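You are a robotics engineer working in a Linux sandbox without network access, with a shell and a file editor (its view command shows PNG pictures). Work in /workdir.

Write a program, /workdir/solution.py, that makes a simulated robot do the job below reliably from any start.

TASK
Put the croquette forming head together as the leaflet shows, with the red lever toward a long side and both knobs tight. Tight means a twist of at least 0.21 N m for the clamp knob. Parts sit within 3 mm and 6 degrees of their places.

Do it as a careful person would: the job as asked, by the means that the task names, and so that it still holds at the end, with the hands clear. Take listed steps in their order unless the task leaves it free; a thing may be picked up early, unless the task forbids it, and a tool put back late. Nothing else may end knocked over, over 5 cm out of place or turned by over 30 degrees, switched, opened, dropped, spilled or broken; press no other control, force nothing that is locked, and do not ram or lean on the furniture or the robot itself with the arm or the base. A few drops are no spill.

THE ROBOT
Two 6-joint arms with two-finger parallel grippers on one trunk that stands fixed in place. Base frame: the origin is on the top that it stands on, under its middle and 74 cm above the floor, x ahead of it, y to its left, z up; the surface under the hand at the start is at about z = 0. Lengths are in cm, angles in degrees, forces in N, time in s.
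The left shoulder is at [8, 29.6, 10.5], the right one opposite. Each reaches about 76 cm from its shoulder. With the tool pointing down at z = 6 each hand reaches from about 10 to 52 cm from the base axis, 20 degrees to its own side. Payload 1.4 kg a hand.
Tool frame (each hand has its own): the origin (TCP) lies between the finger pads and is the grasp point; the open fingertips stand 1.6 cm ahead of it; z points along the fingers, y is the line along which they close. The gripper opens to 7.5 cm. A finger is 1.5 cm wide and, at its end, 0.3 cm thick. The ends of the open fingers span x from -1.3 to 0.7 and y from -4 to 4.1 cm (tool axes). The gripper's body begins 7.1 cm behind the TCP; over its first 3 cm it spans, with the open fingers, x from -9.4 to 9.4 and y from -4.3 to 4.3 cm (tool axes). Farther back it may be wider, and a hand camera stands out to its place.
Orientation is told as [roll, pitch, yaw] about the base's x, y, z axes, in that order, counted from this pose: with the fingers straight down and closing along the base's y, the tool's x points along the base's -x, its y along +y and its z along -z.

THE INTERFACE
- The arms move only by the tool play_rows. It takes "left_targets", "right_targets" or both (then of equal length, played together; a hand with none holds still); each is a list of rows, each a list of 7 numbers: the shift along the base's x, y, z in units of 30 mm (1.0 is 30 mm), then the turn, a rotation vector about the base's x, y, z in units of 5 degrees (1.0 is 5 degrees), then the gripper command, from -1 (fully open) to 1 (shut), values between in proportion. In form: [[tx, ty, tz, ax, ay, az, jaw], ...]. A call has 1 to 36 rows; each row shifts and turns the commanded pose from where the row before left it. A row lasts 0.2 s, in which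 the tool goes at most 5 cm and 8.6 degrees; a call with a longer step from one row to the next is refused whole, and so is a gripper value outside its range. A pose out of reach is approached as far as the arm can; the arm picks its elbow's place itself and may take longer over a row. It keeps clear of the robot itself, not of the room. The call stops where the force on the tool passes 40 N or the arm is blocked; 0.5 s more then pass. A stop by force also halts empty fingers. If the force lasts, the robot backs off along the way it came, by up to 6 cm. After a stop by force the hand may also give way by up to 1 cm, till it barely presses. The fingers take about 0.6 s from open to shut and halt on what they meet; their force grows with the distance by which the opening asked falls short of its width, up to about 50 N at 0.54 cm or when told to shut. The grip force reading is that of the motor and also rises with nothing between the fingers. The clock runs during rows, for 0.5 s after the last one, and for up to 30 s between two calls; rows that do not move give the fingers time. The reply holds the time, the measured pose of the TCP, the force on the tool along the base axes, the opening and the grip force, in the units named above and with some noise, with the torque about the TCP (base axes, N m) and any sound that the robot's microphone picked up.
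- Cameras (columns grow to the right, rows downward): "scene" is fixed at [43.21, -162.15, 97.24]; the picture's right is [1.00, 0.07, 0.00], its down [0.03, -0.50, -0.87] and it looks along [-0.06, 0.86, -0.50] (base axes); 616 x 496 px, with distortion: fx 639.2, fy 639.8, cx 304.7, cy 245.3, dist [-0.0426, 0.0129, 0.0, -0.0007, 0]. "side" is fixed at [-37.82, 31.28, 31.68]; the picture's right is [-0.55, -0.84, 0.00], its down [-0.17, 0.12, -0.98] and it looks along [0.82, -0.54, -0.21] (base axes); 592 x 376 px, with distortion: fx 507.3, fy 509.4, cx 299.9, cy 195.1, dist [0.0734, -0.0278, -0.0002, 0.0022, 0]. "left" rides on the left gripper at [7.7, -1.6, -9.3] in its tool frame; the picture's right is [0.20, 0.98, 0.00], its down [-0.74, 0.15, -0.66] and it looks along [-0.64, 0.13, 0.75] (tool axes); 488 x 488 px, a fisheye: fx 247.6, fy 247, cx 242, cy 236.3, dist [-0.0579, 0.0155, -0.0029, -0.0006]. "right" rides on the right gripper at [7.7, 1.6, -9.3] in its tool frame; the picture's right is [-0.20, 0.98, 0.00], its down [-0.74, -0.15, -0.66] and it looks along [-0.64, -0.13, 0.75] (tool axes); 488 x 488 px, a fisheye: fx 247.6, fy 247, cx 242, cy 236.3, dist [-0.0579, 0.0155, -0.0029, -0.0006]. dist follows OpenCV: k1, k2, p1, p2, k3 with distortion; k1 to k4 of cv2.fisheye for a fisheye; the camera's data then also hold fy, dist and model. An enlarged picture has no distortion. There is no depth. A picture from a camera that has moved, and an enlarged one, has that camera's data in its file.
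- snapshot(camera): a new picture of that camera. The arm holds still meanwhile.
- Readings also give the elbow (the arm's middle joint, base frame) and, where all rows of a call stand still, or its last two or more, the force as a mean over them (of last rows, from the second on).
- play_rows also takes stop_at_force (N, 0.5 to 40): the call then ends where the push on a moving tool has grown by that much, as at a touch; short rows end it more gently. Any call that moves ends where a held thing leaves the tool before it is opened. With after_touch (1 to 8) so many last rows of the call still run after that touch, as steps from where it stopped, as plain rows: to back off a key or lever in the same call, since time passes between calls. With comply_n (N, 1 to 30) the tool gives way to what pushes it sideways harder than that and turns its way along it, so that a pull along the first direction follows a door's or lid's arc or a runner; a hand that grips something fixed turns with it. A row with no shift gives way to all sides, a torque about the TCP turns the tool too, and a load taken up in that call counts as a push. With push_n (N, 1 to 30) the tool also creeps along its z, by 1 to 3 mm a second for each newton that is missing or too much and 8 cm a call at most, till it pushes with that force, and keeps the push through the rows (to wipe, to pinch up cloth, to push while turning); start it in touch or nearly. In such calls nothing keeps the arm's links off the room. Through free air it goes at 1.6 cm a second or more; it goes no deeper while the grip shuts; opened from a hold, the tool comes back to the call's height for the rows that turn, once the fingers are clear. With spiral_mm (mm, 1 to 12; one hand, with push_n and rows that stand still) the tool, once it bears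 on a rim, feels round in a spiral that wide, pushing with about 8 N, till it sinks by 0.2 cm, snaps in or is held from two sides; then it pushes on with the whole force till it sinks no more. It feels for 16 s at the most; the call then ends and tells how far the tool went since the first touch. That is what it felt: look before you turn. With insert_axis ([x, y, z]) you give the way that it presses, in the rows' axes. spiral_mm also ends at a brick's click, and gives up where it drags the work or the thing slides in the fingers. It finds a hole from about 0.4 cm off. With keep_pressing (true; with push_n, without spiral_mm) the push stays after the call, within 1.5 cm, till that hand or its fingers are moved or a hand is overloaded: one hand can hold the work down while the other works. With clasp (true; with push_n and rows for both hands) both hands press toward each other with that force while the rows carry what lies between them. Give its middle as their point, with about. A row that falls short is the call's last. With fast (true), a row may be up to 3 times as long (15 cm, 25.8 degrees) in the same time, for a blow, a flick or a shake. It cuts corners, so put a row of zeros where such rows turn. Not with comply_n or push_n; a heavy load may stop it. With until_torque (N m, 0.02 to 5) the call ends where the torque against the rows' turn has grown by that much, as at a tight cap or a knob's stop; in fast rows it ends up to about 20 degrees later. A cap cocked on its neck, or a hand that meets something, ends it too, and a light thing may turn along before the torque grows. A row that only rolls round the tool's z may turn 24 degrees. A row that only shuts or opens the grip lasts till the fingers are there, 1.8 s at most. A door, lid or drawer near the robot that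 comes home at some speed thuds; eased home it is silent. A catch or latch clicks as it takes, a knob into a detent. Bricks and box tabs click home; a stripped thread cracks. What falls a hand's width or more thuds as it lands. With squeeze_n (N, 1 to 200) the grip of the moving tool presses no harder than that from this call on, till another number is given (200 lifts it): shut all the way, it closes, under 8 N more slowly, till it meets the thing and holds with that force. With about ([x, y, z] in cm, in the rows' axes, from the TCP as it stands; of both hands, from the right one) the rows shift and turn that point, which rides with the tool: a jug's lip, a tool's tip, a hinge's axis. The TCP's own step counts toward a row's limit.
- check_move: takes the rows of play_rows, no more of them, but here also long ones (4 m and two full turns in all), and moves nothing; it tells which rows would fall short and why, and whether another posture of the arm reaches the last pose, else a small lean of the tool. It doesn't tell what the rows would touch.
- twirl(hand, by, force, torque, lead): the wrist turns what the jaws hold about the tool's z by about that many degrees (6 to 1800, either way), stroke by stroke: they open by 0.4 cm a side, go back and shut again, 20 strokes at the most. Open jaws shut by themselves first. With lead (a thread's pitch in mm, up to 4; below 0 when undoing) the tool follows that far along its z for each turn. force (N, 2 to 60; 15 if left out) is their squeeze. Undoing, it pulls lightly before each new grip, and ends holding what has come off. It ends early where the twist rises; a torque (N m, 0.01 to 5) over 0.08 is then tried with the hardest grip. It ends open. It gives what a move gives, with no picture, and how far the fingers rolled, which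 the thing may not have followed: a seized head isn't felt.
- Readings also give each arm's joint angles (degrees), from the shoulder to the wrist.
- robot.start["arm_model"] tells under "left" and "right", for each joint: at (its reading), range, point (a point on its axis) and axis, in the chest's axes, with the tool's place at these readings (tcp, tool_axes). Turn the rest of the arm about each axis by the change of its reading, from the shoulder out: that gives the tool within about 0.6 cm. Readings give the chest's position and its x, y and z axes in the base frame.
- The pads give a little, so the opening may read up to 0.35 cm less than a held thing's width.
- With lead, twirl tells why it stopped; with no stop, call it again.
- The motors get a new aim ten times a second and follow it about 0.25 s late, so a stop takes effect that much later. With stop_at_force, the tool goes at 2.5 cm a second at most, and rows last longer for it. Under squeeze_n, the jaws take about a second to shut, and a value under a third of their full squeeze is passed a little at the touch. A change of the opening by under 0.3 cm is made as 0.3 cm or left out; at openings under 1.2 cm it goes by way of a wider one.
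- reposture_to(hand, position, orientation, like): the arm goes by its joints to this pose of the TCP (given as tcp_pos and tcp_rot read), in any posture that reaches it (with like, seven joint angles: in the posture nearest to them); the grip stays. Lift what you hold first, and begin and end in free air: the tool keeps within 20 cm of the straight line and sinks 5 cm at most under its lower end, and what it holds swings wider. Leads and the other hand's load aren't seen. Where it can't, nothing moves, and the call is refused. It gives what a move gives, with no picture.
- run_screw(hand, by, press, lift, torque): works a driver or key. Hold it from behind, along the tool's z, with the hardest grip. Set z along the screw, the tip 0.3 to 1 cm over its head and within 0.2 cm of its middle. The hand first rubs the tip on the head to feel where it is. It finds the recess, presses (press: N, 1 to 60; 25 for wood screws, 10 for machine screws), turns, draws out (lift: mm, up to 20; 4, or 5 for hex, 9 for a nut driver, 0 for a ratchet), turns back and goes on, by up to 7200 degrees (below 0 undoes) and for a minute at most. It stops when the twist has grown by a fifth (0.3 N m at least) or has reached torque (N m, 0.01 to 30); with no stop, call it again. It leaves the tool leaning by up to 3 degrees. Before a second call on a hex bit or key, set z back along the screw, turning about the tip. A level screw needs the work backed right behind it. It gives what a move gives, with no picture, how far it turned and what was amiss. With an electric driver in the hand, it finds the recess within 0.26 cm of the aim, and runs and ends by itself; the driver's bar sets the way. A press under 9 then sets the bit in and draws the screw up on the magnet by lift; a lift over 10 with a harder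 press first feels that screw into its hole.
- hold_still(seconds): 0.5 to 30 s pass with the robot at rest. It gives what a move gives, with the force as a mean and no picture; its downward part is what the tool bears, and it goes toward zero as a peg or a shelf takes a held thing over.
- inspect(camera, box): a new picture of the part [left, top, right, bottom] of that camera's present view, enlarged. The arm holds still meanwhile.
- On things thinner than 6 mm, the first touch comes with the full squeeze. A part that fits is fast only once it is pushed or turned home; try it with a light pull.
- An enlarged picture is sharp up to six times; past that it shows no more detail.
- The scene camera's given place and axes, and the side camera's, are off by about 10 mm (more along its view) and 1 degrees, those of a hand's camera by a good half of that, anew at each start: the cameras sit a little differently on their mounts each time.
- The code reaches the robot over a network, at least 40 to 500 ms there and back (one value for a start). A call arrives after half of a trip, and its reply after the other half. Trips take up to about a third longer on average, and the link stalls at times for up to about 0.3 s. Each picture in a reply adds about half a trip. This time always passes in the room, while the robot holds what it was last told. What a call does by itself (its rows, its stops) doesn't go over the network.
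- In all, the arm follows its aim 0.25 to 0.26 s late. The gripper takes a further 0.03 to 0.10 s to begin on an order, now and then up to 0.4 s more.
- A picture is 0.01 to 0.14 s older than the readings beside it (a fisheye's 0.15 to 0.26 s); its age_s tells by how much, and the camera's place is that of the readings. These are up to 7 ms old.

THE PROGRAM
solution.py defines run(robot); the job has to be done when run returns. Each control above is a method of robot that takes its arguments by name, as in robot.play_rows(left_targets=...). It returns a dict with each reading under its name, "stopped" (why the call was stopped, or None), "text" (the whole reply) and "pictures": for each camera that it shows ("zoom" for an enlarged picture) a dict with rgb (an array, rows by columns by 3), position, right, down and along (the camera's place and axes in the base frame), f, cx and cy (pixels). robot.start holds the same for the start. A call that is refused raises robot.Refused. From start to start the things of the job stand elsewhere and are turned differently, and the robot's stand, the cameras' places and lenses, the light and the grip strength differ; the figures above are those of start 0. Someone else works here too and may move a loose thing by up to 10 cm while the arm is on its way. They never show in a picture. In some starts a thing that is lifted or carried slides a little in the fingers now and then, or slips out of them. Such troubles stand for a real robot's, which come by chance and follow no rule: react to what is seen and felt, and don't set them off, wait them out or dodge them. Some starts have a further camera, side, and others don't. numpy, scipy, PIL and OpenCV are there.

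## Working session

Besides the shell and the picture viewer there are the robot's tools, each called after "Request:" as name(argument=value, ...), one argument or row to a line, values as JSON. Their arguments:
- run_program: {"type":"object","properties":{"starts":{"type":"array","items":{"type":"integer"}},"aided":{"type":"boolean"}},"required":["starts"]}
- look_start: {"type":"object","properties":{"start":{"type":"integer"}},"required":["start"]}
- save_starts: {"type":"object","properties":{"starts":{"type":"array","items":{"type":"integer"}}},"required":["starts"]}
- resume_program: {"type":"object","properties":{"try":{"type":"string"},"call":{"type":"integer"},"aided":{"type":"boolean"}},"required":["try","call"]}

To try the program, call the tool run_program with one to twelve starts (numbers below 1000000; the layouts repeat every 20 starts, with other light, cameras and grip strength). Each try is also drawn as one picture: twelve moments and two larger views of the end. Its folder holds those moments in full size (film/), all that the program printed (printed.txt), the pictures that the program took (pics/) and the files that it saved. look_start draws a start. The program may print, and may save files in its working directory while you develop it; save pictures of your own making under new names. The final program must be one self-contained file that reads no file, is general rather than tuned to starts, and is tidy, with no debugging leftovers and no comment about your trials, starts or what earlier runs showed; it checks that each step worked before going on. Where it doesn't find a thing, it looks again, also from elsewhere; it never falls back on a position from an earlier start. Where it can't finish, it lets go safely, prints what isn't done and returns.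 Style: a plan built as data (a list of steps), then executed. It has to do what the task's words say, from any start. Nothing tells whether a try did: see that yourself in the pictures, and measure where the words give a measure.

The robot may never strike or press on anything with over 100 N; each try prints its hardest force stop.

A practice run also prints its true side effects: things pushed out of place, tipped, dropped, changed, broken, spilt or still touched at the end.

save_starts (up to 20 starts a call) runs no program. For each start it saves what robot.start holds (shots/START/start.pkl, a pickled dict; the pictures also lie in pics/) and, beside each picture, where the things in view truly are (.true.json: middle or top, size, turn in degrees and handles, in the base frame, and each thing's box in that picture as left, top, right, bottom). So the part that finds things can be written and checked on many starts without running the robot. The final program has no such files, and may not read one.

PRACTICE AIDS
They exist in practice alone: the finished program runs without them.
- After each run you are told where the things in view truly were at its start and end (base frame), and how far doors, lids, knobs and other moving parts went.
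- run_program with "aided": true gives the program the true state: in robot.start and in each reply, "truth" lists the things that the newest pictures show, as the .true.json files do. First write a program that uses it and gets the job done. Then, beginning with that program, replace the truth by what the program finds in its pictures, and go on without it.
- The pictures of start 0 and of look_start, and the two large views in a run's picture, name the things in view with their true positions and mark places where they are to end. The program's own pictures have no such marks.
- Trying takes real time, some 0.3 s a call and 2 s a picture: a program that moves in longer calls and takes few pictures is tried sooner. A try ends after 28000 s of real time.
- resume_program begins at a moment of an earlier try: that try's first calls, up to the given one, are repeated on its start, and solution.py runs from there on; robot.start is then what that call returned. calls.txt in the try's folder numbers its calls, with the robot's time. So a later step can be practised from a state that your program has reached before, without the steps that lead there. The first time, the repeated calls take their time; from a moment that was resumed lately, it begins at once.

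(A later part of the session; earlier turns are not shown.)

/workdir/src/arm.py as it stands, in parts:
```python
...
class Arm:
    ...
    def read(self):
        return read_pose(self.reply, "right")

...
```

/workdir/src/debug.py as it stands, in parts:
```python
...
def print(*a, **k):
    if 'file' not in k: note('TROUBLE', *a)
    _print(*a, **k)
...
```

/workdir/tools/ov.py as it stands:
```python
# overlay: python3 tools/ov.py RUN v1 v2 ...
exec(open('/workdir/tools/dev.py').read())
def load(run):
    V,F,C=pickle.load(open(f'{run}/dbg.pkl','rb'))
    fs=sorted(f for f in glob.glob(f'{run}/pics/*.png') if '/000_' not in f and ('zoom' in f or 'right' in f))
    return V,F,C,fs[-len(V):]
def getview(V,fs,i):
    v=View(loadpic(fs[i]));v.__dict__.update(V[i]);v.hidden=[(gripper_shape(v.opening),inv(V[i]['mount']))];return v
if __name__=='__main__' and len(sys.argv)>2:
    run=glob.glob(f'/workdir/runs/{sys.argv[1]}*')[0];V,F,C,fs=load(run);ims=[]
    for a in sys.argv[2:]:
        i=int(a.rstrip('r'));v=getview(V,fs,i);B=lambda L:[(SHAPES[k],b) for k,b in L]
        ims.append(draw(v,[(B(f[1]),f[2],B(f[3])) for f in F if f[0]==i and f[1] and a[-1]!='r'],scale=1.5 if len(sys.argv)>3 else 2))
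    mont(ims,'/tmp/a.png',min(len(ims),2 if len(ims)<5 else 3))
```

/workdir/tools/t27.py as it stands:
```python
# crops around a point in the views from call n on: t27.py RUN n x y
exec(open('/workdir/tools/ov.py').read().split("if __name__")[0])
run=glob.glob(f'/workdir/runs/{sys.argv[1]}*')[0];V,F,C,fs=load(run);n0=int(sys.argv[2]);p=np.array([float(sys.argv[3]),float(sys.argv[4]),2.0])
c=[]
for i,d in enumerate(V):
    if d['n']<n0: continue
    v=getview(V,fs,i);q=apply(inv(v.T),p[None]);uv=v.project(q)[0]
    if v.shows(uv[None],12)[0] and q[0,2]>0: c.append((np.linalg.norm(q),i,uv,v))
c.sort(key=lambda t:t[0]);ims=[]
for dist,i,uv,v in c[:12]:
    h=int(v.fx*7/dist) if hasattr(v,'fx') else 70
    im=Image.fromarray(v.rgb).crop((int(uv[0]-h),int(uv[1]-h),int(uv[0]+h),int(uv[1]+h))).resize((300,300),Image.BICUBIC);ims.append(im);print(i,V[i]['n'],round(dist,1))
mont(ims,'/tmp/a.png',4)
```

View /tmp/b.png

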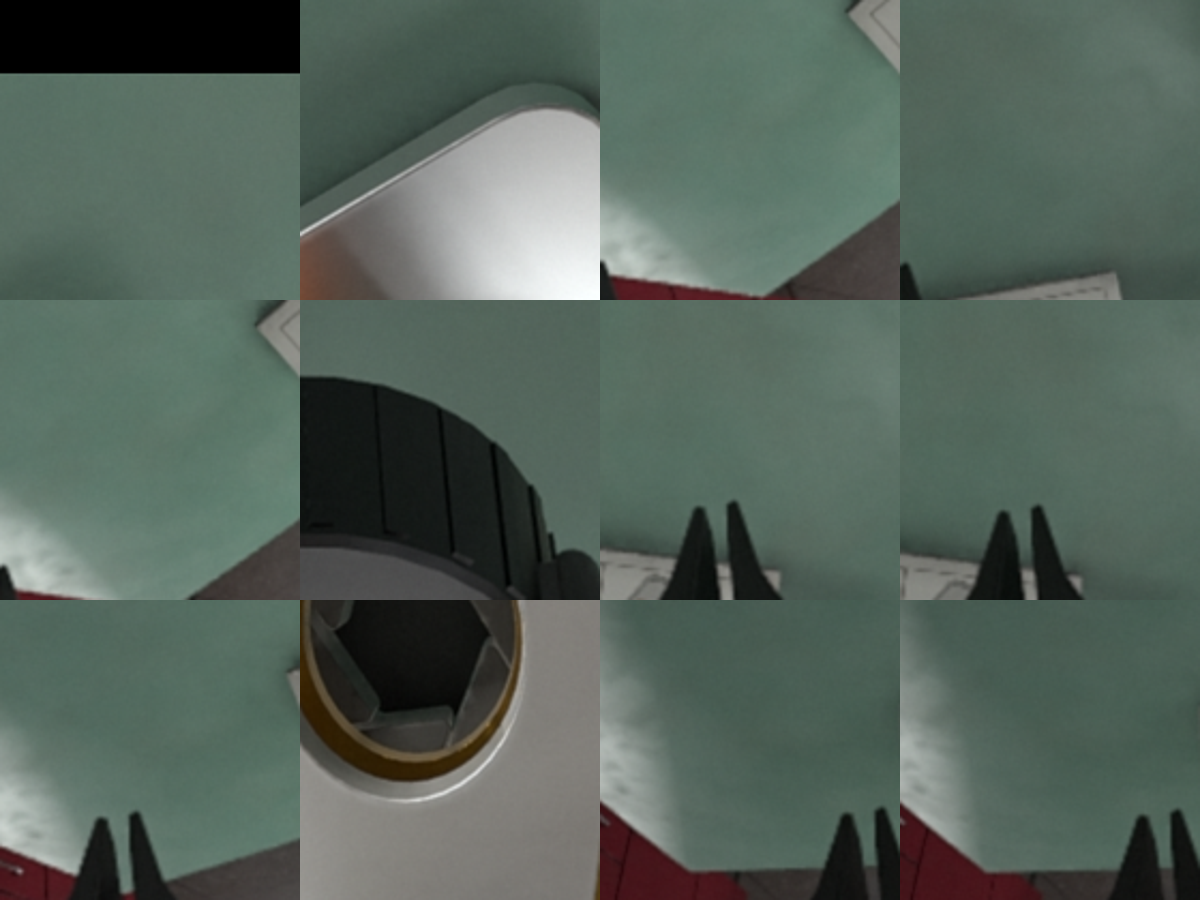

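View /tmp/a.png

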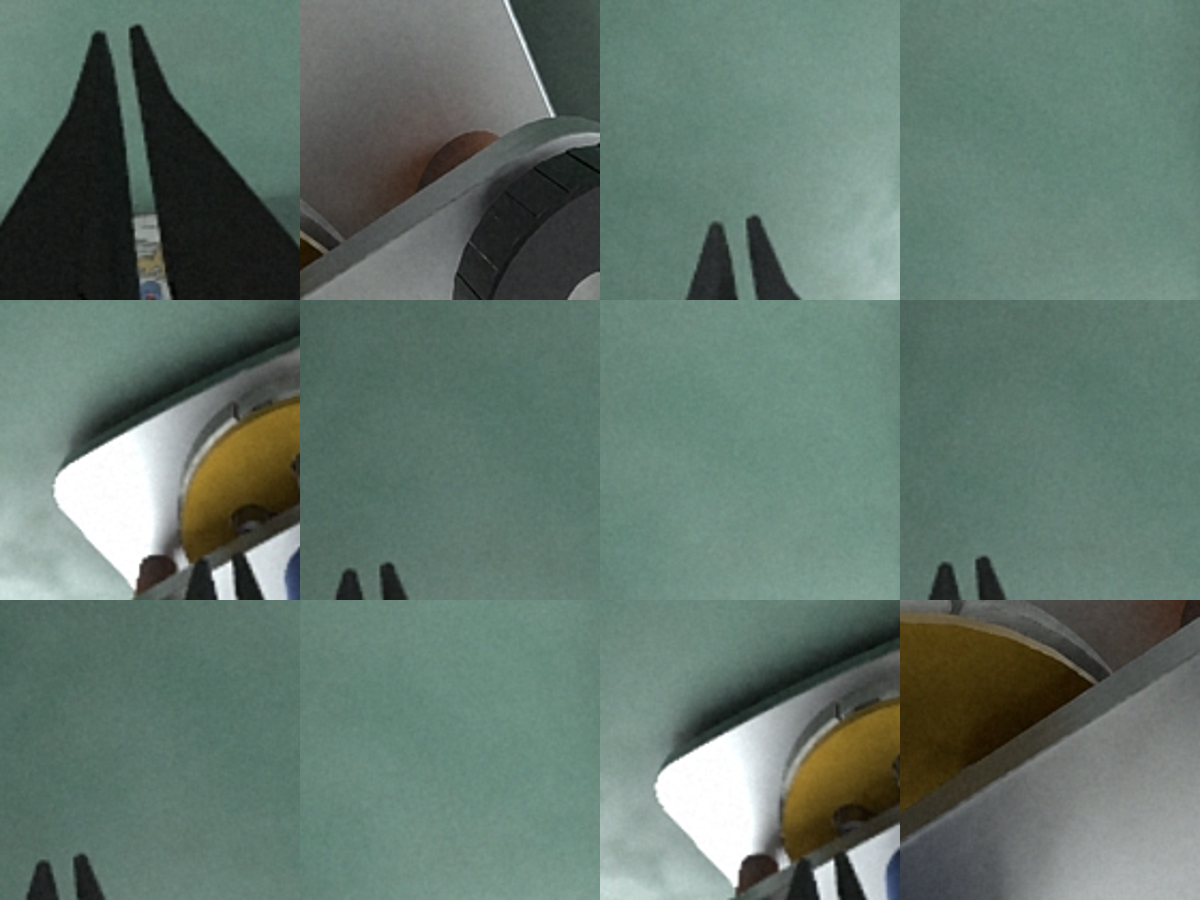

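```bash
cd /workdir; ls runs/028_start76/pics | wc -l; ls runs/028_start76/pics | head -8; ls runs/028_start76/pics | tail -8;  python3 - <<'EOF'
import pickle
V,F,C=pickle.load(open('/workdir/runs/028_start76/dbg.pkl','rb'));print(len(V),[v['n'] for v in V[:5]],[v['n'] for v in V[-5:]])
EOF
ls runs/028_start76/pics | grep png | cut -d_ -f1 | sort -n | tr '\n' ' ' | cut -c1-2500
```

```text
790
000_left.json
000_left.png
000_right.json
000_right.png
000_scene.json
000_scene.png
000_side.json
000_side.png
992_right.json
992_right.png
994_right.json
994_right.png
996_right.json
996_right.png
998_right.json
998_right.png
391 [4, 7, 10, 12, 14] [1032, 1034, 1036, 1038, 1040]
000 000 000 000 005 009 013 016 018 021 023 026 028 031 034 036 039 041 044 046 049 051 054 056 059 061 064 066 070 071 074 081 083 086 088 094 097 099 101 108 110 113 115 117 123 126 127 130 136 139 141 143 149 152 153 156 162 164 167 172 175 176 179 186 188 191 193 198 202 203 205 211 214 216 218 223 227 228 230 232 240 242 244 246 248 251 253 258 261 262 265 267 269 275 277 280 282 289 293 294 296 302 304 315 316 318 324 327 329 336 339 340 342 349 351 353 355 357 363 366 367 369 371 377 379 382 384 386 391 395 402 408 415 421 428 434 441 447 453 460 466 473 479 492 494 495 497 503 506 508 510 515 519 525 532 538 544 551 557 563 570 576 582 589 595 601 613 616 617 619 626 628 638 639 641 647 649 651 653 658 662 663 665 674 676 678 680 682 684 686 688 690 692 694 696 698 701 703 705 707 709 711 713 715 717 719 721 723 725 727 729 731 733 736 738 740 742 744 746 748 750 752 754 756 758 760 762 764 766 768 770 773 775 777 779 781 783 785 787 789 791 793 795 797 799 801 803 805 807 809 812 814 816 818 820 822 824 826 828 830 832 834 836 838 840 842 844 846 848 851 853 855 857 859 861 863 865 867 869 871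 873 875 877 879 881 883 885 887 889 892 894 896 898 900 902 904 906 908 910 912 914 916 918 920 922 924 926 928 930 932 934 937 939 941 943 945 947 949 951 953 955 957 959 961 963 965 967 969 971 973 975 977 979 981 984 986 988 990 992 994 996 998 1000 1002 1004 1006 1008 1010 1012 1014 1016 1018 1020 1022 1024 1026 1028 1030 1032 1035 1037 1039 1041 1043 1045 1047 1049 1051 1053 1055 1057 1059 1061 1063 1065 1067 1069 1071 1073 1075 1077 1079 1082 1084 1086 1088 1090 1092 1094 1096 1098 1100 1102 1104 1106 
```

```bash
cd /workdir; python3 - <<'EOF'
s=open('/workdir/tools/ov.py').read()
s=s.replace("and ('zoom' in f or 'right' in f))","and ('zoom' in f or 'right' in f))\n    fs.sort(key=lambda f:int(os.path.basename(f).split('_')[0]))")
open('/workdir/tools/ov.py','w').write(s)
EOF
python3 tools/t27.py 028_start76 615 42.7 8.4 >/dev/null; cp /tmp/a.png /tmp/b.png; python3 tools/t27.py 028_start60 659 68.2 -17.6 > /dev/null
```

```text
(no output)
```

View /tmp/b.png

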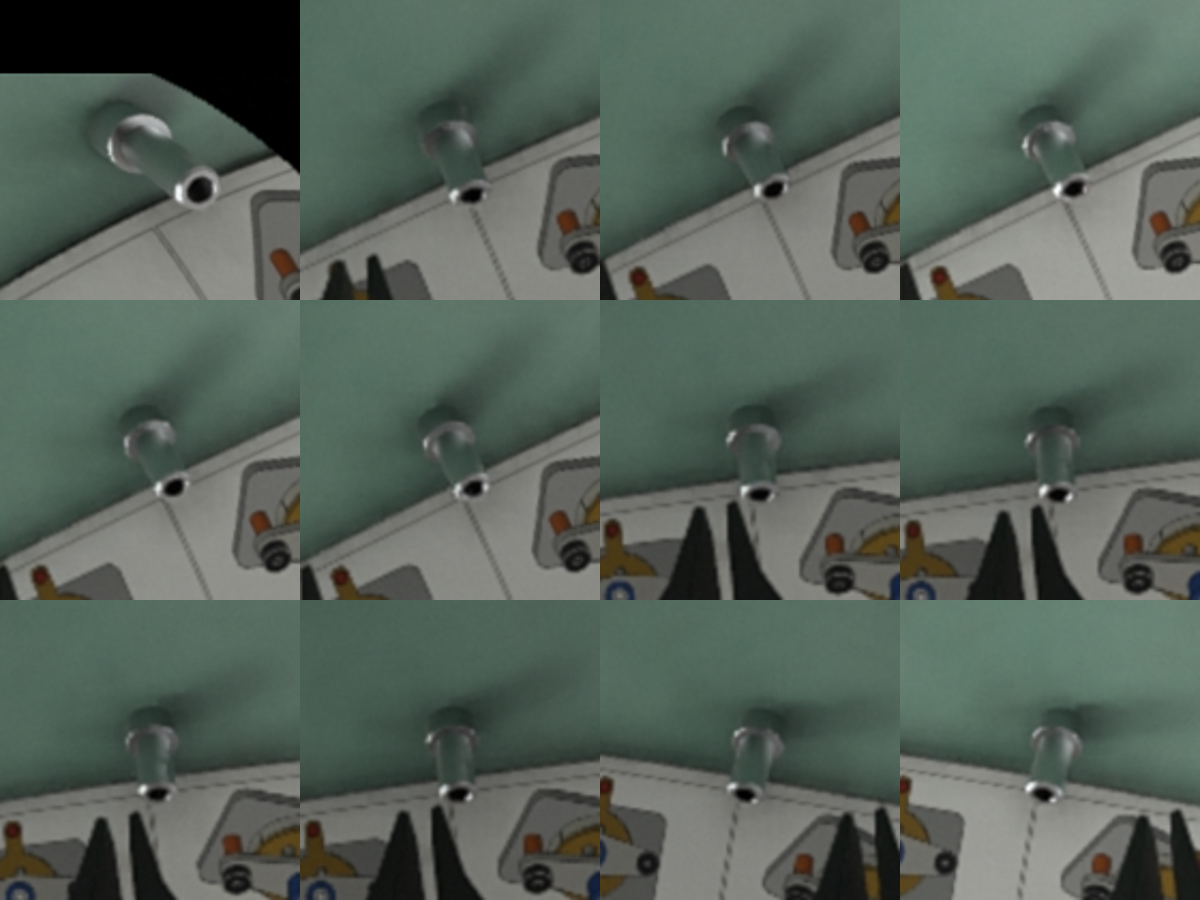

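View /tmp/a.png

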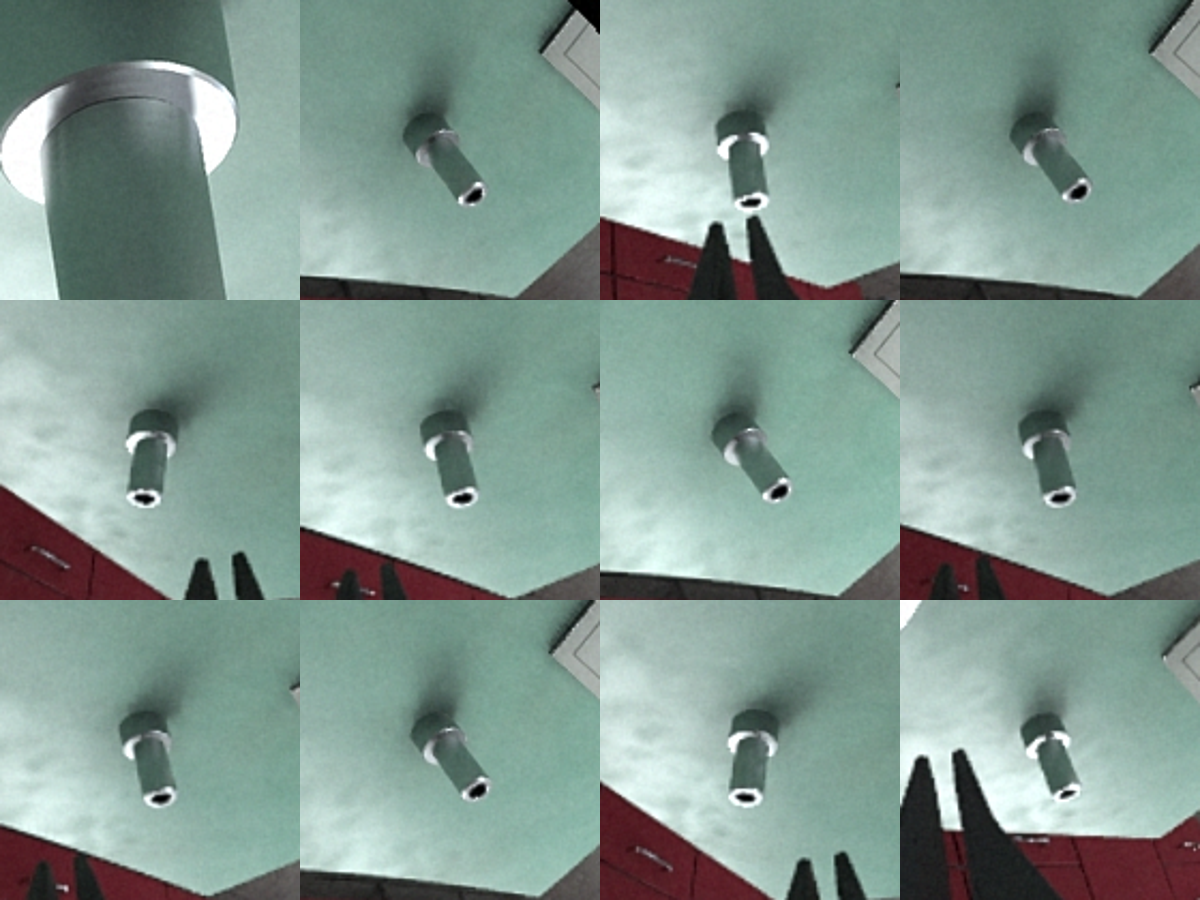

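```bash
cd /workdir; cat tools/t24.py; cat tools/t22.py; cat tools/t25.py; cat src/drop.py; grep -n "fallen\|FALLEN" src/{kin,shapes,see,find,arm,bench,grasp,plan,scout,hand,job}.py | cut -c1-170
```

```text
# righting planner over places and headings
exec(open('/workdir/tools/t15.py').read().split("if __name__")[0])
job=Job(R);arm=job.arm;fake(job);b=bench_of(job,14)
for p in list(b.parts):
    if p.kind!='plate': b.forget(p)
def d(G): return '%d/y%d/r%d'%(tilt_of(G)*np.sign(-G[2,0]),np.degrees(arm.joints(G)[5]),np.degrees(np.arcsin(G[2,1])))
for kind in sys.argv[1:]:
  for r,az in ((20,40),(46,62),(54,-15),(60,-10)):
    for h in (0,45,90,135,180,None):
        if h is None and kind not in TWO_ENDED: continue
        xy=arm.chain.base[:2]+polar(r,az)
        p=b.add(kind,overturned(kind,flat(*xy)) if h is None else resting(kind,*xy,az+h,True));t=time.time();o=''
        for k in range(4):
            g=righting_grasp(arm,b,p)
            if g is NO_GRASP:o+=' FAIL';break
            o+=' [%.1f %s -> %s r%d]'%(g.cost,d(p.T@g.hand),d(g.target@g.hand),arm.polar(g.target[:3,3])[1]);p.T=laid_flat(kind,g.target)
            if not has_fallen(p.T):break
        print(kind,r,h,'%.0fs'%(time.time()-t),o,flush=True);b.forget(p)
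# replay detection: python3 tools/t22.py RUN stateK kind views...
import sys,time
_a=sys.argv[:];sys.argv=sys.argv[:1]
exec(open('/workdir/tools/ov.py').read())
def bench_from(run,k):
    d=pickle.load(open(f'{run}/state{k}.pkl','rb'));b=Bench(Chain(d['start'],'right').base)
    for kind,T,seat in d['parts']: b.add(kind,T).seat=seat
    b.fixtures.append((SHAPES['leaflet'],d['leaflet']));b.used=d['used'];return b
if __name__=='__main__' and len(_a)>3:
    run=glob.glob(f'/workdir/runs/{_a[1]}*')[0];V,F,C,fs=load(run);b=bench_from(run,_a[2]);kind=_a[3]
    for p in b.loose(kind): b.forget(p)
    views=[getview(V,fs,int(i)) for i in _a[4:]]
    ev=Bench.evidence
    def ev2(s,views,kind,T,*w):
        e=ev(s,views,kind,T,*w)
        if e.share>.36: print('  ',kind,apply(e.T,middle_of(kind)),'fallen' if has_fallen(e.T) else '',round(heading_of(e.T)),'w %.2f share %.2f sup %.2f'%(e.weight,e.share,e.share*e.weight/(e.weight+.2)))
        return e
    Bench.evidence=ev2;t=time.time();b.detect(views,LIKELY,True);print('t',time.time()-t,[(p.middle(),has_fallen(p.T)) for p in b.loose(kind)])
    ims=[draw(v,[([(s,B) for s,B in b.bodies()[1:]],inv(v.T))],1.5) for v in views[:6]]
    mont(ims,'/tmp/a.png',3)
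# upright against flipped at the first close look
import sys,re
_a=sys.argv[:];sys.argv=sys.argv[:1]
exec(open('/workdir/tools/ov.py').read())
for run in sorted(g for a in _a[1:] for g in glob.glob(f'/workdir/runs/{a}*')):
    V,F,C,fs=load(run);L=open(run+'/log.txt').read().split('\n');out=[]
    for i,l in enumerate(L):
        m=re.search(r'  pick (knob|nozzle|tube)',l)
        if not m: continue
        m2=re.search(r'fit v(\d+) '+m[1],L[i+1])
        if not m2: continue
        kind=m[1];v=getview(V,fs,int(m2[1]));f=[f for f in F if f[0]==int(m2[1])][0]
        T=v.T@f[5]@f[1][0][1];others=[(SHAPES[k],v.T@b) for k,b in f[3]];sh=[]
        mid=pose(p=FACES[kind]/2*UP)
        for U in (T,T@mid@pose(DOWN_AXES)@inv(mid)):
            bodies,middle=about_middle(kind,U);sh.append(seek(v,bodies,middle,CALIBRATED,others,2.0).share)
        out.append('%s %.2f/%.2f%s'%(kind[0],*sh,'*' if sh[1]>sh[0] else ''))
    print(run[-11:],' '.join(out),flush=True)

# dev hook: open the jaws in mid-carry
_DROP = {'armed': False, 'steps': None}
_pj = Arm.play_joints
def _pj2(s, path, **k):
    if _DROP['armed'] and len(path) > 6:
        _DROP['armed'] = False
        n = max(1, int(len(path) * _DROP['rng'].uniform(0.0, DROP_UPTO)))
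        _pj(s, path[:n], **k)
        s.asked = s.opening() + 1.5
        _pj(s, path[n:n + 4], **k)
        note('DROPPED at', s.tool()[:3, 3], 'plate', _ST['job'].bench.plate.T[:2, 3])
        s.asked = 0.0
        _pj(s, path[n + 3:n + 4], **k)
        raise Halted('dropped')
    _pj(s, path, **k)
Arm.play_joints = _pj2
def _stock2(job, step, troubled):
    _ST['job'], _ST['step'] = job, step
    if _DROP['steps'] is None:
        _DROP['rng'] = rng = np.random.default_rng(int(abs(_ST['start']['right_tcp_pos'][0] * 1000 + _ST['start']['right_force'][0] * 77 + _ST['start']['left_force'][1] * 1300)))
        kinds = rng.choice(DROP_KINDS, DROP_COUNT, replace=False)
        _DROP['steps'] = {rng.choice([s.name for s in PLAN if getattr(s, 'kind', '') == k]) for k in kinds}
        note('WILL DROP', _DROP['steps'])
_wrap(Job, 'take_stock', None, _stock2)
def _arm_drop(hand, T):
    if _ST['step'].name in _DROP['steps']:
        _DROP['steps'].discard(_ST['step'].name); _DROP['armed'] = True
_wrap(Hand, 'carry', None, _arm_drop)
src/find.py:9:FALLEN = {"sleeve": 90, "knob": 90, "nozzle": 90, "tube": 82.7}
src/find.py:20:    return np.array([3.5, 0.9, 0.0]) if kind == "jaw" else FACES[kind] / 2 * UP * (kind in FALLEN)
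src/find.py:23:def has_fallen(T):
src/find.py:33:    return np.degrees(np.arctan2(T[1, 2], T[0, 2])) if has_fallen(T) else yaw_of(T)
src/find.py:42:def resting(kind, x, y, heading, fallen=False):
src/find.py:44:    if not fallen:
src/find.py:46:    T = flat(x, y, heading) @ pose(turn([0, np.radians(FALLEN[kind]), 0])) @ pose(p=-middle_of(kind))
src/find.py:51:    return resting(kind, *apply(T, middle_of(kind))[:2], heading_of(T), has_fallen(T))
src/find.py:54:def plan_of(kind, fallen):
src/find.py:56:    shape, T = SHAPES[kind], resting(kind, 0, 0, 0, fallen)
src/find.py:57:    points, tangents = shape.edges(np.array([-100.0, 0, 0])) if fallen else (shape.points, shape.tangents)
src/find.py:58:    level = apply(T, middle_of(kind))[2] if fallen else FACES[kind]
src/find.py:59:    chosen = np.nonzero(np.abs(apply(T, points)[:, 2] - level) < (0.4 if fallen else 0.03))[0]
src/find.py:60:    chosen = chosen[np.linspace(0, len(chosen) - 1, 90 if fallen or kind in PERIODS else 48).astype(int)]
src/find.py:88:    def matches(self, kind, most, fallen=False, slack=0.0, least=0.3):
src/find.py:90:        points, tangents, level = plan_of(kind, fallen)
src/find.py:94:        yaws = np.arange(0, 360 if fallen else PERIODS.get(kind, 1), 7.5 if fallen or kind == "jaw" else 4)
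src/find.py:112:            found.append((float(best[y, x]), resting(kind, p[0], p[1], best_yaw[y, x], fallen)))
src/arm.py:34:        for points in (apply(T, shape.points) for shape, T in bodies if has_fallen(T)):
src/bench.py:126:    def detect(self, views, least, fallen_too):
src/bench.py:132:                if fallen_too and kind in FALLEN:
src/bench.py:133:                    guesses[kind] += overhead.matches(kind, 10, fallen=True)
src/grasp.py:22:# For parts that have fallen over; a hand that leans by RIGHTING_LEAN against one clears the table before and after.
src/grasp.py:119:    """A way to stand a fallen part up, or else to lay it where that can be done."""
src/grasp.py:120:    grip, relief, lying = SIDE_GRIPS[part.kind], bench.relief(part), free_spots(arm, bench, part, fallen=True)
src/grasp.py:132:    standing = [part for part in parts if not has_fallen(part.T)]
src/grasp.py:140:def free_spots(arm, bench, part, fallen=False):
src/grasp.py:144:    headings = (0, 110, 180, 250) if fallen else range(0, PERIODS.get(part.kind, 45), 45)
src/grasp.py:147:        T = resting(part.kind, x, y, heading + fallen * azimuth, fallen)
src/scout.py:78:            bench.detect(views + self.looks(FAR_LOOKS), LIKELY, fallen_too=False)
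src/scout.py:95:            bench.detect(seen, LIKELY if stations is FAR_LOOKS else CERTAIN, fallen_too=True)
src/hand.py:159:        for fallen in (False, True)[:1 + (part.kind in FALLEN)]:
src/hand.py:160:            spots = [T @ flat(0, 0, twin) for T in free_spots(arm, self.bench, part, fallen) for twin in self.grip.twins]
```

```bash
cd /workdir; cat src/see.py; cat src/kin.py
```

```text
# ---------------------------------------------------------------- pictures and edge fitting

class View:
    """A picture with its lens; T is where its camera is believed to be."""

    def __init__(self, picture):
        self.rgb = np.ascontiguousarray(picture["rgb"])
        self.f, self.cx, self.cy = picture["f"], picture["cx"], picture["cy"]
        self.fy = picture.get("fy", self.f)
        self.fisheye = picture["dist"] if picture.get("model") == "fisheye" else None
        axes = np.array([picture["right"], picture["down"], picture["along"]]).T
        self.read = pose(nearest_rotation(axes), picture["position"])
        self.T = self.read
        self.image = cv2.GaussianBlur(((self.rgb.astype(np.float32) + 8) / 128) ** GAMMA, (0, 0), 0.7)
        self.hidden, self.field = [], (None, None)

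    def project(self, P):
        """Pixels of points given in the camera's frame."""
        x, y, z = P[..., 0], P[..., 1], P[..., 2]
        if self.fisheye is None:
            s = 1 / np.maximum(z, 1e-3)
        else:
            r = np.hypot(x, y) + 1e-9
            a = np.arctan2(r, z)
            b, k = np.minimum(a, 1.3) ** 2, self.fisheye
            s = a * (1 + b * (k[0] + b * (k[1] + b * (k[2] + b * k[3])))) / r
        return np.stack([self.cx + self.f * s * x, self.cy + self.fy * s * y], -1)

    def shows(self, uv, rim=4):
        h, w = self.rgb.shape[:2]
        ok = (uv[..., 0] > rim) & (uv[..., 1] > rim) & (uv[..., 0] < w - 1 - rim) & (uv[..., 1] < h - 1 - rim)
        if self.fisheye is not None:
            ok &= np.hypot(uv[..., 0] - self.cx, uv[..., 1] - self.cy) < 1.04 * self.f - rim
        return ok

    def clear(self, P, grow=0.12):
        """Which points (camera frame) are in the picture and not behind what the hand brings along."""
        ok = self.shows(self.project(P)) & (P[:, 2] > 0)
        for shape, B in self.hidden:
            back = inv(B)
            ok[ok] = ~shape.blocks(apply(back, P[ok]), back[:3, 3], grow)
        return ok

    def directions(self, blur):
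        if self.field[0] != blur:
            self.field = blur, edge_directions(self.image, blur)
        return self.field[1]

    def sample(self, uv, image=None):
        uv = uv.astype(np.float32)
        return cv2.remap(self.image if image is None else image, uv[..., 0], uv[..., 1],
                         cv2.INTER_LINEAR, borderMode=cv2.BORDER_REPLICATE)


class Edges:
    """The edge points that bodies [(shape, pose in the frame X)] show, X being given in the camera's frame."""

    def __init__(self, view, bodies, X, others=(), most=700):
        P, T = [], []
        for k, (shape, B) in enumerate(bodies):
            p, t = shape.edges(inv(X @ B)[:3, 3])
            P.append(apply(B, p))
            T.append(t @ B[:3, :3].T)
        P, T = np.vstack(P), np.vstack(T)
        index = np.nonzero(view.shows(view.project(apply(X, P))))[0]
        index = index[::1 + len(index) // (6 * most)]
        index = index[view.clear(apply(X, P[index]))]
        berth = 0.12 if view.fisheye is None else 0.4
        blockers = [(s, X @ B, -0.035) for s, B in bodies] + [(s, B, berth) for s, B in others]
        for shape, B, grow in blockers:
            back = inv(B)
            index = index[~shape.blocks(apply(back @ X, P[index]), back[:3, 3], grow)]
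        if len(index) > most:
            index = index[np.linspace(0, len(index) - 1, most).astype(int)]
        self.view, self.P, self.T = view, P[index], T[index]

    def seen(self, X):
        """Pixels, unit normals, and the normal shift per nudge of X."""
        P, T = apply(X, self.P), self.T @ X[:3, :3].T
        uv = self.view.project(P)
        along = unit(self.view.project(P + 0.01 * T) - uv)
        normal = np.c_[-along[:, 1], along[:, 0]]
        m = unit(np.cross(P, T))
        gain = ((self.view.project(P + 0.01 * m) - uv) * normal).sum(1) / 0.01
        m = (m * gain[:, None]) @ X[:3, :3]
        return uv, normal, np.c_[m, np.cross(self.P, m)]

    def peaks(self, uv, normal, reach):
        """Offsets (pixels) and weights of the edges found along each normal."""
        line = uv[:, None] + np.arange(-reach - 2, reach + 3)[None, :, None] * normal[:, None]
        along = np.c_[normal[:, 1], -normal[:, 0]][:, None]
        rows = [self.view.sample(line + s * along) for s in (-1.5, 0, 1.5)]
        mean = sum(rows) / 3
        g = np.linalg.norm(mean[:, 2:] - mean[:, :-2], axis=2) / 2
        a, b, c = g[:, :-2], g[:, 1:-1], g[:, 2:]
        offset = np.arange(-reach, reach + 1) + np.clip(0.5 * (a - c) / np.minimum(a - 2 * b + c, -1e-9), -0.5, 0.5)
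        sideways = np.linalg.norm(rows[2] - rows[0], axis=2)[:, 2:-2] / 3
        strength = np.maximum(b - sideways, 0) * ((b >= a) & (b > c)) / mean[:, 2:-2].mean(2) ** (1 - 0.5 / GAMMA)
        strength *= 64 / GAMMA
        return offset, strength ** 2 / (strength ** 2 + EDGE_LEVEL ** 2)


GAMMA = 2.0
EDGE_LEVEL = 5.0
Fit = namedtuple("Fit", "X info share count")


def fit_edges(view, bodies, X, spread, others=(), reach=10, prior=None):
    """Refine the pose X (in the camera's frame); spread is the prior's standard deviation per nudge."""
    prior = X if prior is None else prior
    spread = np.asarray(spread, float)
    stiff = np.diag(1 / spread ** 2) if spread.ndim == 1 else np.linalg.inv(spread)
    info, share, count = np.zeros((6, 6)), 0.0, 0
    widths = [w for w in (reach / 2.0, reach / 4.0) if w > 1.6] + [1.5, 1.0]
    for stage, width in enumerate(widths):
        if stage in (0, len(widths) - 2):
            edges = Edges(view, bodies, X, others)
        count = len(edges.P)
        if count < 12:
            return Fit(X, np.zeros((6, 6)), 0.0, count)
        uv, normal, J = edges.seen(X)
        offset, strength = edges.peaks(uv, normal, int(2.5 * width + 2))
        d, pull = np.zeros(6), gap(X, prior)
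        for _ in range(6):
            miss = offset - (J @ d)[:, None]
            w = strength * np.exp(-0.5 * (miss / width) ** 2)
            w /= w.sum(1, keepdims=True) + 0.15
            weight = w.sum(1)
            info = (J.T * weight) @ J / (EDGE_NOISE * width) ** 2
            d = np.linalg.solve(info + stiff, J.T @ (w * offset).sum(1) / (EDGE_NOISE * width) ** 2 + stiff @ pull)
        X, share = nudge(X, d), weight.mean()
    return Fit(X, info, share, count)


EDGE_NOISE = 2.0


def best_shift(view, bodies, X, grid, others=(), blur=2.0):
    """Of the poses nudge(X, d) for d in grid, the one whose edges agree best with the picture."""
    edges = Edges(view, bodies, X, others, most=260)
    if len(edges.P) < 12:
        return X, 0.0
    field = view.directions(blur)
    uv, normal, _ = edges.seen(X)
    kind = direction_index(normal)
    P = edges.P + grid[:, None, :3] + np.cross(grid[:, None, 3:], edges.P)
    at = np.round(view.project(apply(X, P))).astype(int)
    h, w = field.shape[1:]
    score = field[kind, np.clip(at[..., 1], 0, h - 1), np.clip(at[..., 0], 0, w - 1)].mean(1)
    return nudge(X, grid[np.argmax(score)]), float(score.max()) / 255


def direction_index(normal):
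    return np.round(np.arctan2(normal[:, 1], normal[:, 0]) / np.pi * 8).astype(int) % 8


def edge_directions(image, blur):
    """For eight directions, how much each pixel lies on an edge with that normal (0 to 255)."""
    image = 128 * image ** (0.5 / GAMMA)
    gx, gy = cv2.Sobel(image, cv2.CV_32F, 1, 0, scale=0.125), cv2.Sobel(image, cv2.CV_32F, 0, 1, scale=0.125)
    xx, xy, yy = (cv2.GaussianBlur((a * b).sum(2), (0, 0), 0.8) for a, b in ((gx, gx), (gx, gy), (gy, gy)))
    power = cv2.magnitude(xx - yy, 2 * xy) + 1e-6
    level, cosine, sine = 255 * power / (power + EDGE_LEVEL ** 2), (xx - yy) / power, 2 * xy / power
    layers, size = np.zeros((8, *level.shape), np.uint8), 2 * int(blur / 2) + 1
    for layer, angle in zip(layers, range(0, 360, 45)):
        x, y = map(float, polar(1, angle))
        along = cv2.dilate(level * np.maximum(x * cosine + y * sine, 0) ** 2, np.ones((size, size)))
        layer[1:-1, 1:-1] = cv2.GaussianBlur(along, (0, 0), blur / 2)[1:-1, 1:-1]
    return layers


def lattice(*spans):
    """All nudges on a grid; each span is (half width, step) or None."""
    axes = [np.arange(-round(s[0] / s[1]), round(s[0] / s[1]) + 1) * s[1] if s else [0.0] for s in spans]
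    return np.stack(np.meshgrid(*axes, indexing="ij"), -1).reshape(-1, 6)
from collections import Counter, namedtuple
from contextlib import suppress
from functools import lru_cache
from itertools import groupby, product

import cv2
import numpy as np
from scipy.optimize import least_squares
from scipy.spatial import ConvexHull
from scipy.spatial.transform import Rotation

UP = np.array([0.0, 0.0, 1.0])
DOWN_AXES = np.diag([-1.0, 1.0, -1.0])


def turn(vec):
    """Rotation matrix of a rotation vector (radians)."""
    x, y, z = vec
    a = (x * x + y * y + z * z) ** 0.5
    if a < 1e-12:
        return np.eye(3)
    k = np.array([[0, -z, y], [z, 0, -x], [-y, x, 0]]) / a
    return np.eye(3) + np.sin(a) * k + (1 - np.cos(a)) * k @ k


def turn_of(R):
    return Rotation.from_matrix(R).as_rotvec()


def about_z(deg):
    return turn([0, 0, np.radians(deg)])


def pose(R=None, p=(0, 0, 0)):
    T = np.eye(4)
    if R is not None:
        T[:3, :3] = R
    T[:3, 3] = p
    return T


def flat(x, y, yaw=0.0, z=0.0):
    return pose(about_z(yaw), (x, y, z))


def inv(T):
    return pose(T[:3, :3].T, -T[:3, :3].T @ T[:3, 3])


def apply(T, P):
    return np.asarray(P, float) @ T[:3, :3].T + T[:3, 3]


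def nudge(T, d):
    """T shifted by d[:3] and turned by d[3:] in its own frame."""
    return T @ pose(turn(d[3:]), d[:3])


def gap(A, B):
    """The d for which nudge(A, d) is B."""
    D = inv(A) @ B
    return np.r_[D[:3, 3], turn_of(D[:3, :3])]


def yaw_of(T):
    return np.degrees(np.arctan2(T[1, 0] - T[0, 1], T[0, 0] + T[1, 1]))


def wrap(deg, period=360.0):
    return (deg + period / 2) % period - period / 2


def unit(v):
    v = np.asarray(v, float)
    return v / (np.linalg.norm(v, axis=-1, keepdims=True) + 1e-12)


def nearest_rotation(M):
    u, _, vt = np.linalg.svd(M)
    return u @ vt


def cross(a, b):
    return np.array([a[1] * b[2] - a[2] * b[1], a[2] * b[0] - a[0] * b[2], a[0] * b[1] - a[1] * b[0]])


def angle_about(axis, a, b):
    """The turn about the axis that takes a toward b (radians)."""
    return np.arctan2(axis @ cross(a, b), a @ b - (a @ axis) * (b @ axis))


def raised(T, height, up=UP):
    return pose(T[:3, :3], T[:3, 3] + height * up)


def tilt_of(T):
    return np.degrees(np.arccos(min(1.0, abs(T[2, 2]))))


def tool_pose(p, yaw, lean=0.0):
    """The tool pointing down, turned by yaw, its fingers then swung away from the camera by lean."""
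    return pose(about_z(yaw) @ turn([0, -np.radians(lean), 0]) @ DOWN_AXES, p)


class Chain:
    """Forward and inverse kinematics of one arm, in the base frame."""

    JOINTS = [0, 1, 3, 4, 5, 6]

    def __init__(self, start, side):
        m = start["arm_model"][side]
        chest = np.array(start["chest position"])
        self.zero = np.radians(m["at"])[self.JOINTS]
        self.limits = np.radians(m["range"])[self.JOINTS]
        self.limits[2, 0] = np.radians(22)
        self.points = P = np.array(m["point"])[self.JOINTS] + chest
        self.axes = A = unit(np.array(m["axis"])[self.JOINTS])
        self.tool = pose(nearest_rotation(np.array(m["tool_axes"]).T), m["tcp"] + chest)
        self.wrist = P[5] + A[5] * ((P[4] - P[5]) @ A[5])
        self.base = np.r_[P[0, :2], 0.0]

    def forward(self, q):
        T = self.tool
        for point, axis, angle in zip(self.points[::-1], self.axes[::-1], (q - self.zero)[::-1]):
            R = turn(axis * angle)
            T = pose(R, point - R @ point) @ T
        return T

    def inverse(self, T):
        """The elbow-up joint angles that come nearest to T (limits not applied)."""
        P, A, d = self.points, self.axes, np.zeros(6)
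        D = T @ inv(self.tool)
        wrist = apply(D, self.wrist) - P[0]
        d[0] = angle_about(A[0], self.wrist - P[0], wrist)
        back = turn(-d[0] * A[0])
        R = back @ D[:3, :3]
        pitch = angle_about(A[1], A[5], R @ A[5])
        pitched = turn(pitch * A[1])
        span = P[0] + back @ wrist + pitched @ (P[3] - self.wrist) - P[1]
        upper, fore, span = (v - A[1] * (v @ A[1]) for v in (P[2] - P[1], P[3] - P[2], span))
        bend = (span @ span - upper @ upper - fore @ fore) / (2 * np.sqrt((upper @ upper) * (fore @ fore)))
        d[2] = np.arccos(np.clip(bend, -1, 1)) - angle_about(A[1], upper, fore)
        d[1] = angle_about(A[1], upper + turn(d[2] * A[1]) @ fore, span)
        d[3] = pitch - d[1] - d[2]
        d[4] = angle_about(A[4], A[5], pitched.T @ R @ A[5])
        d[5] = angle_about(A[5], A[4], (pitched @ turn(d[4] * A[4])).T @ R @ A[4])
        return wrap(self.zero + d, 2 * np.pi)

    def margins(self, q):
        """Degrees from each joint to its nearer limit."""
        return np.degrees(np.minimum(q - self.limits[:, 0], self.limits[:, 1] - q))
```

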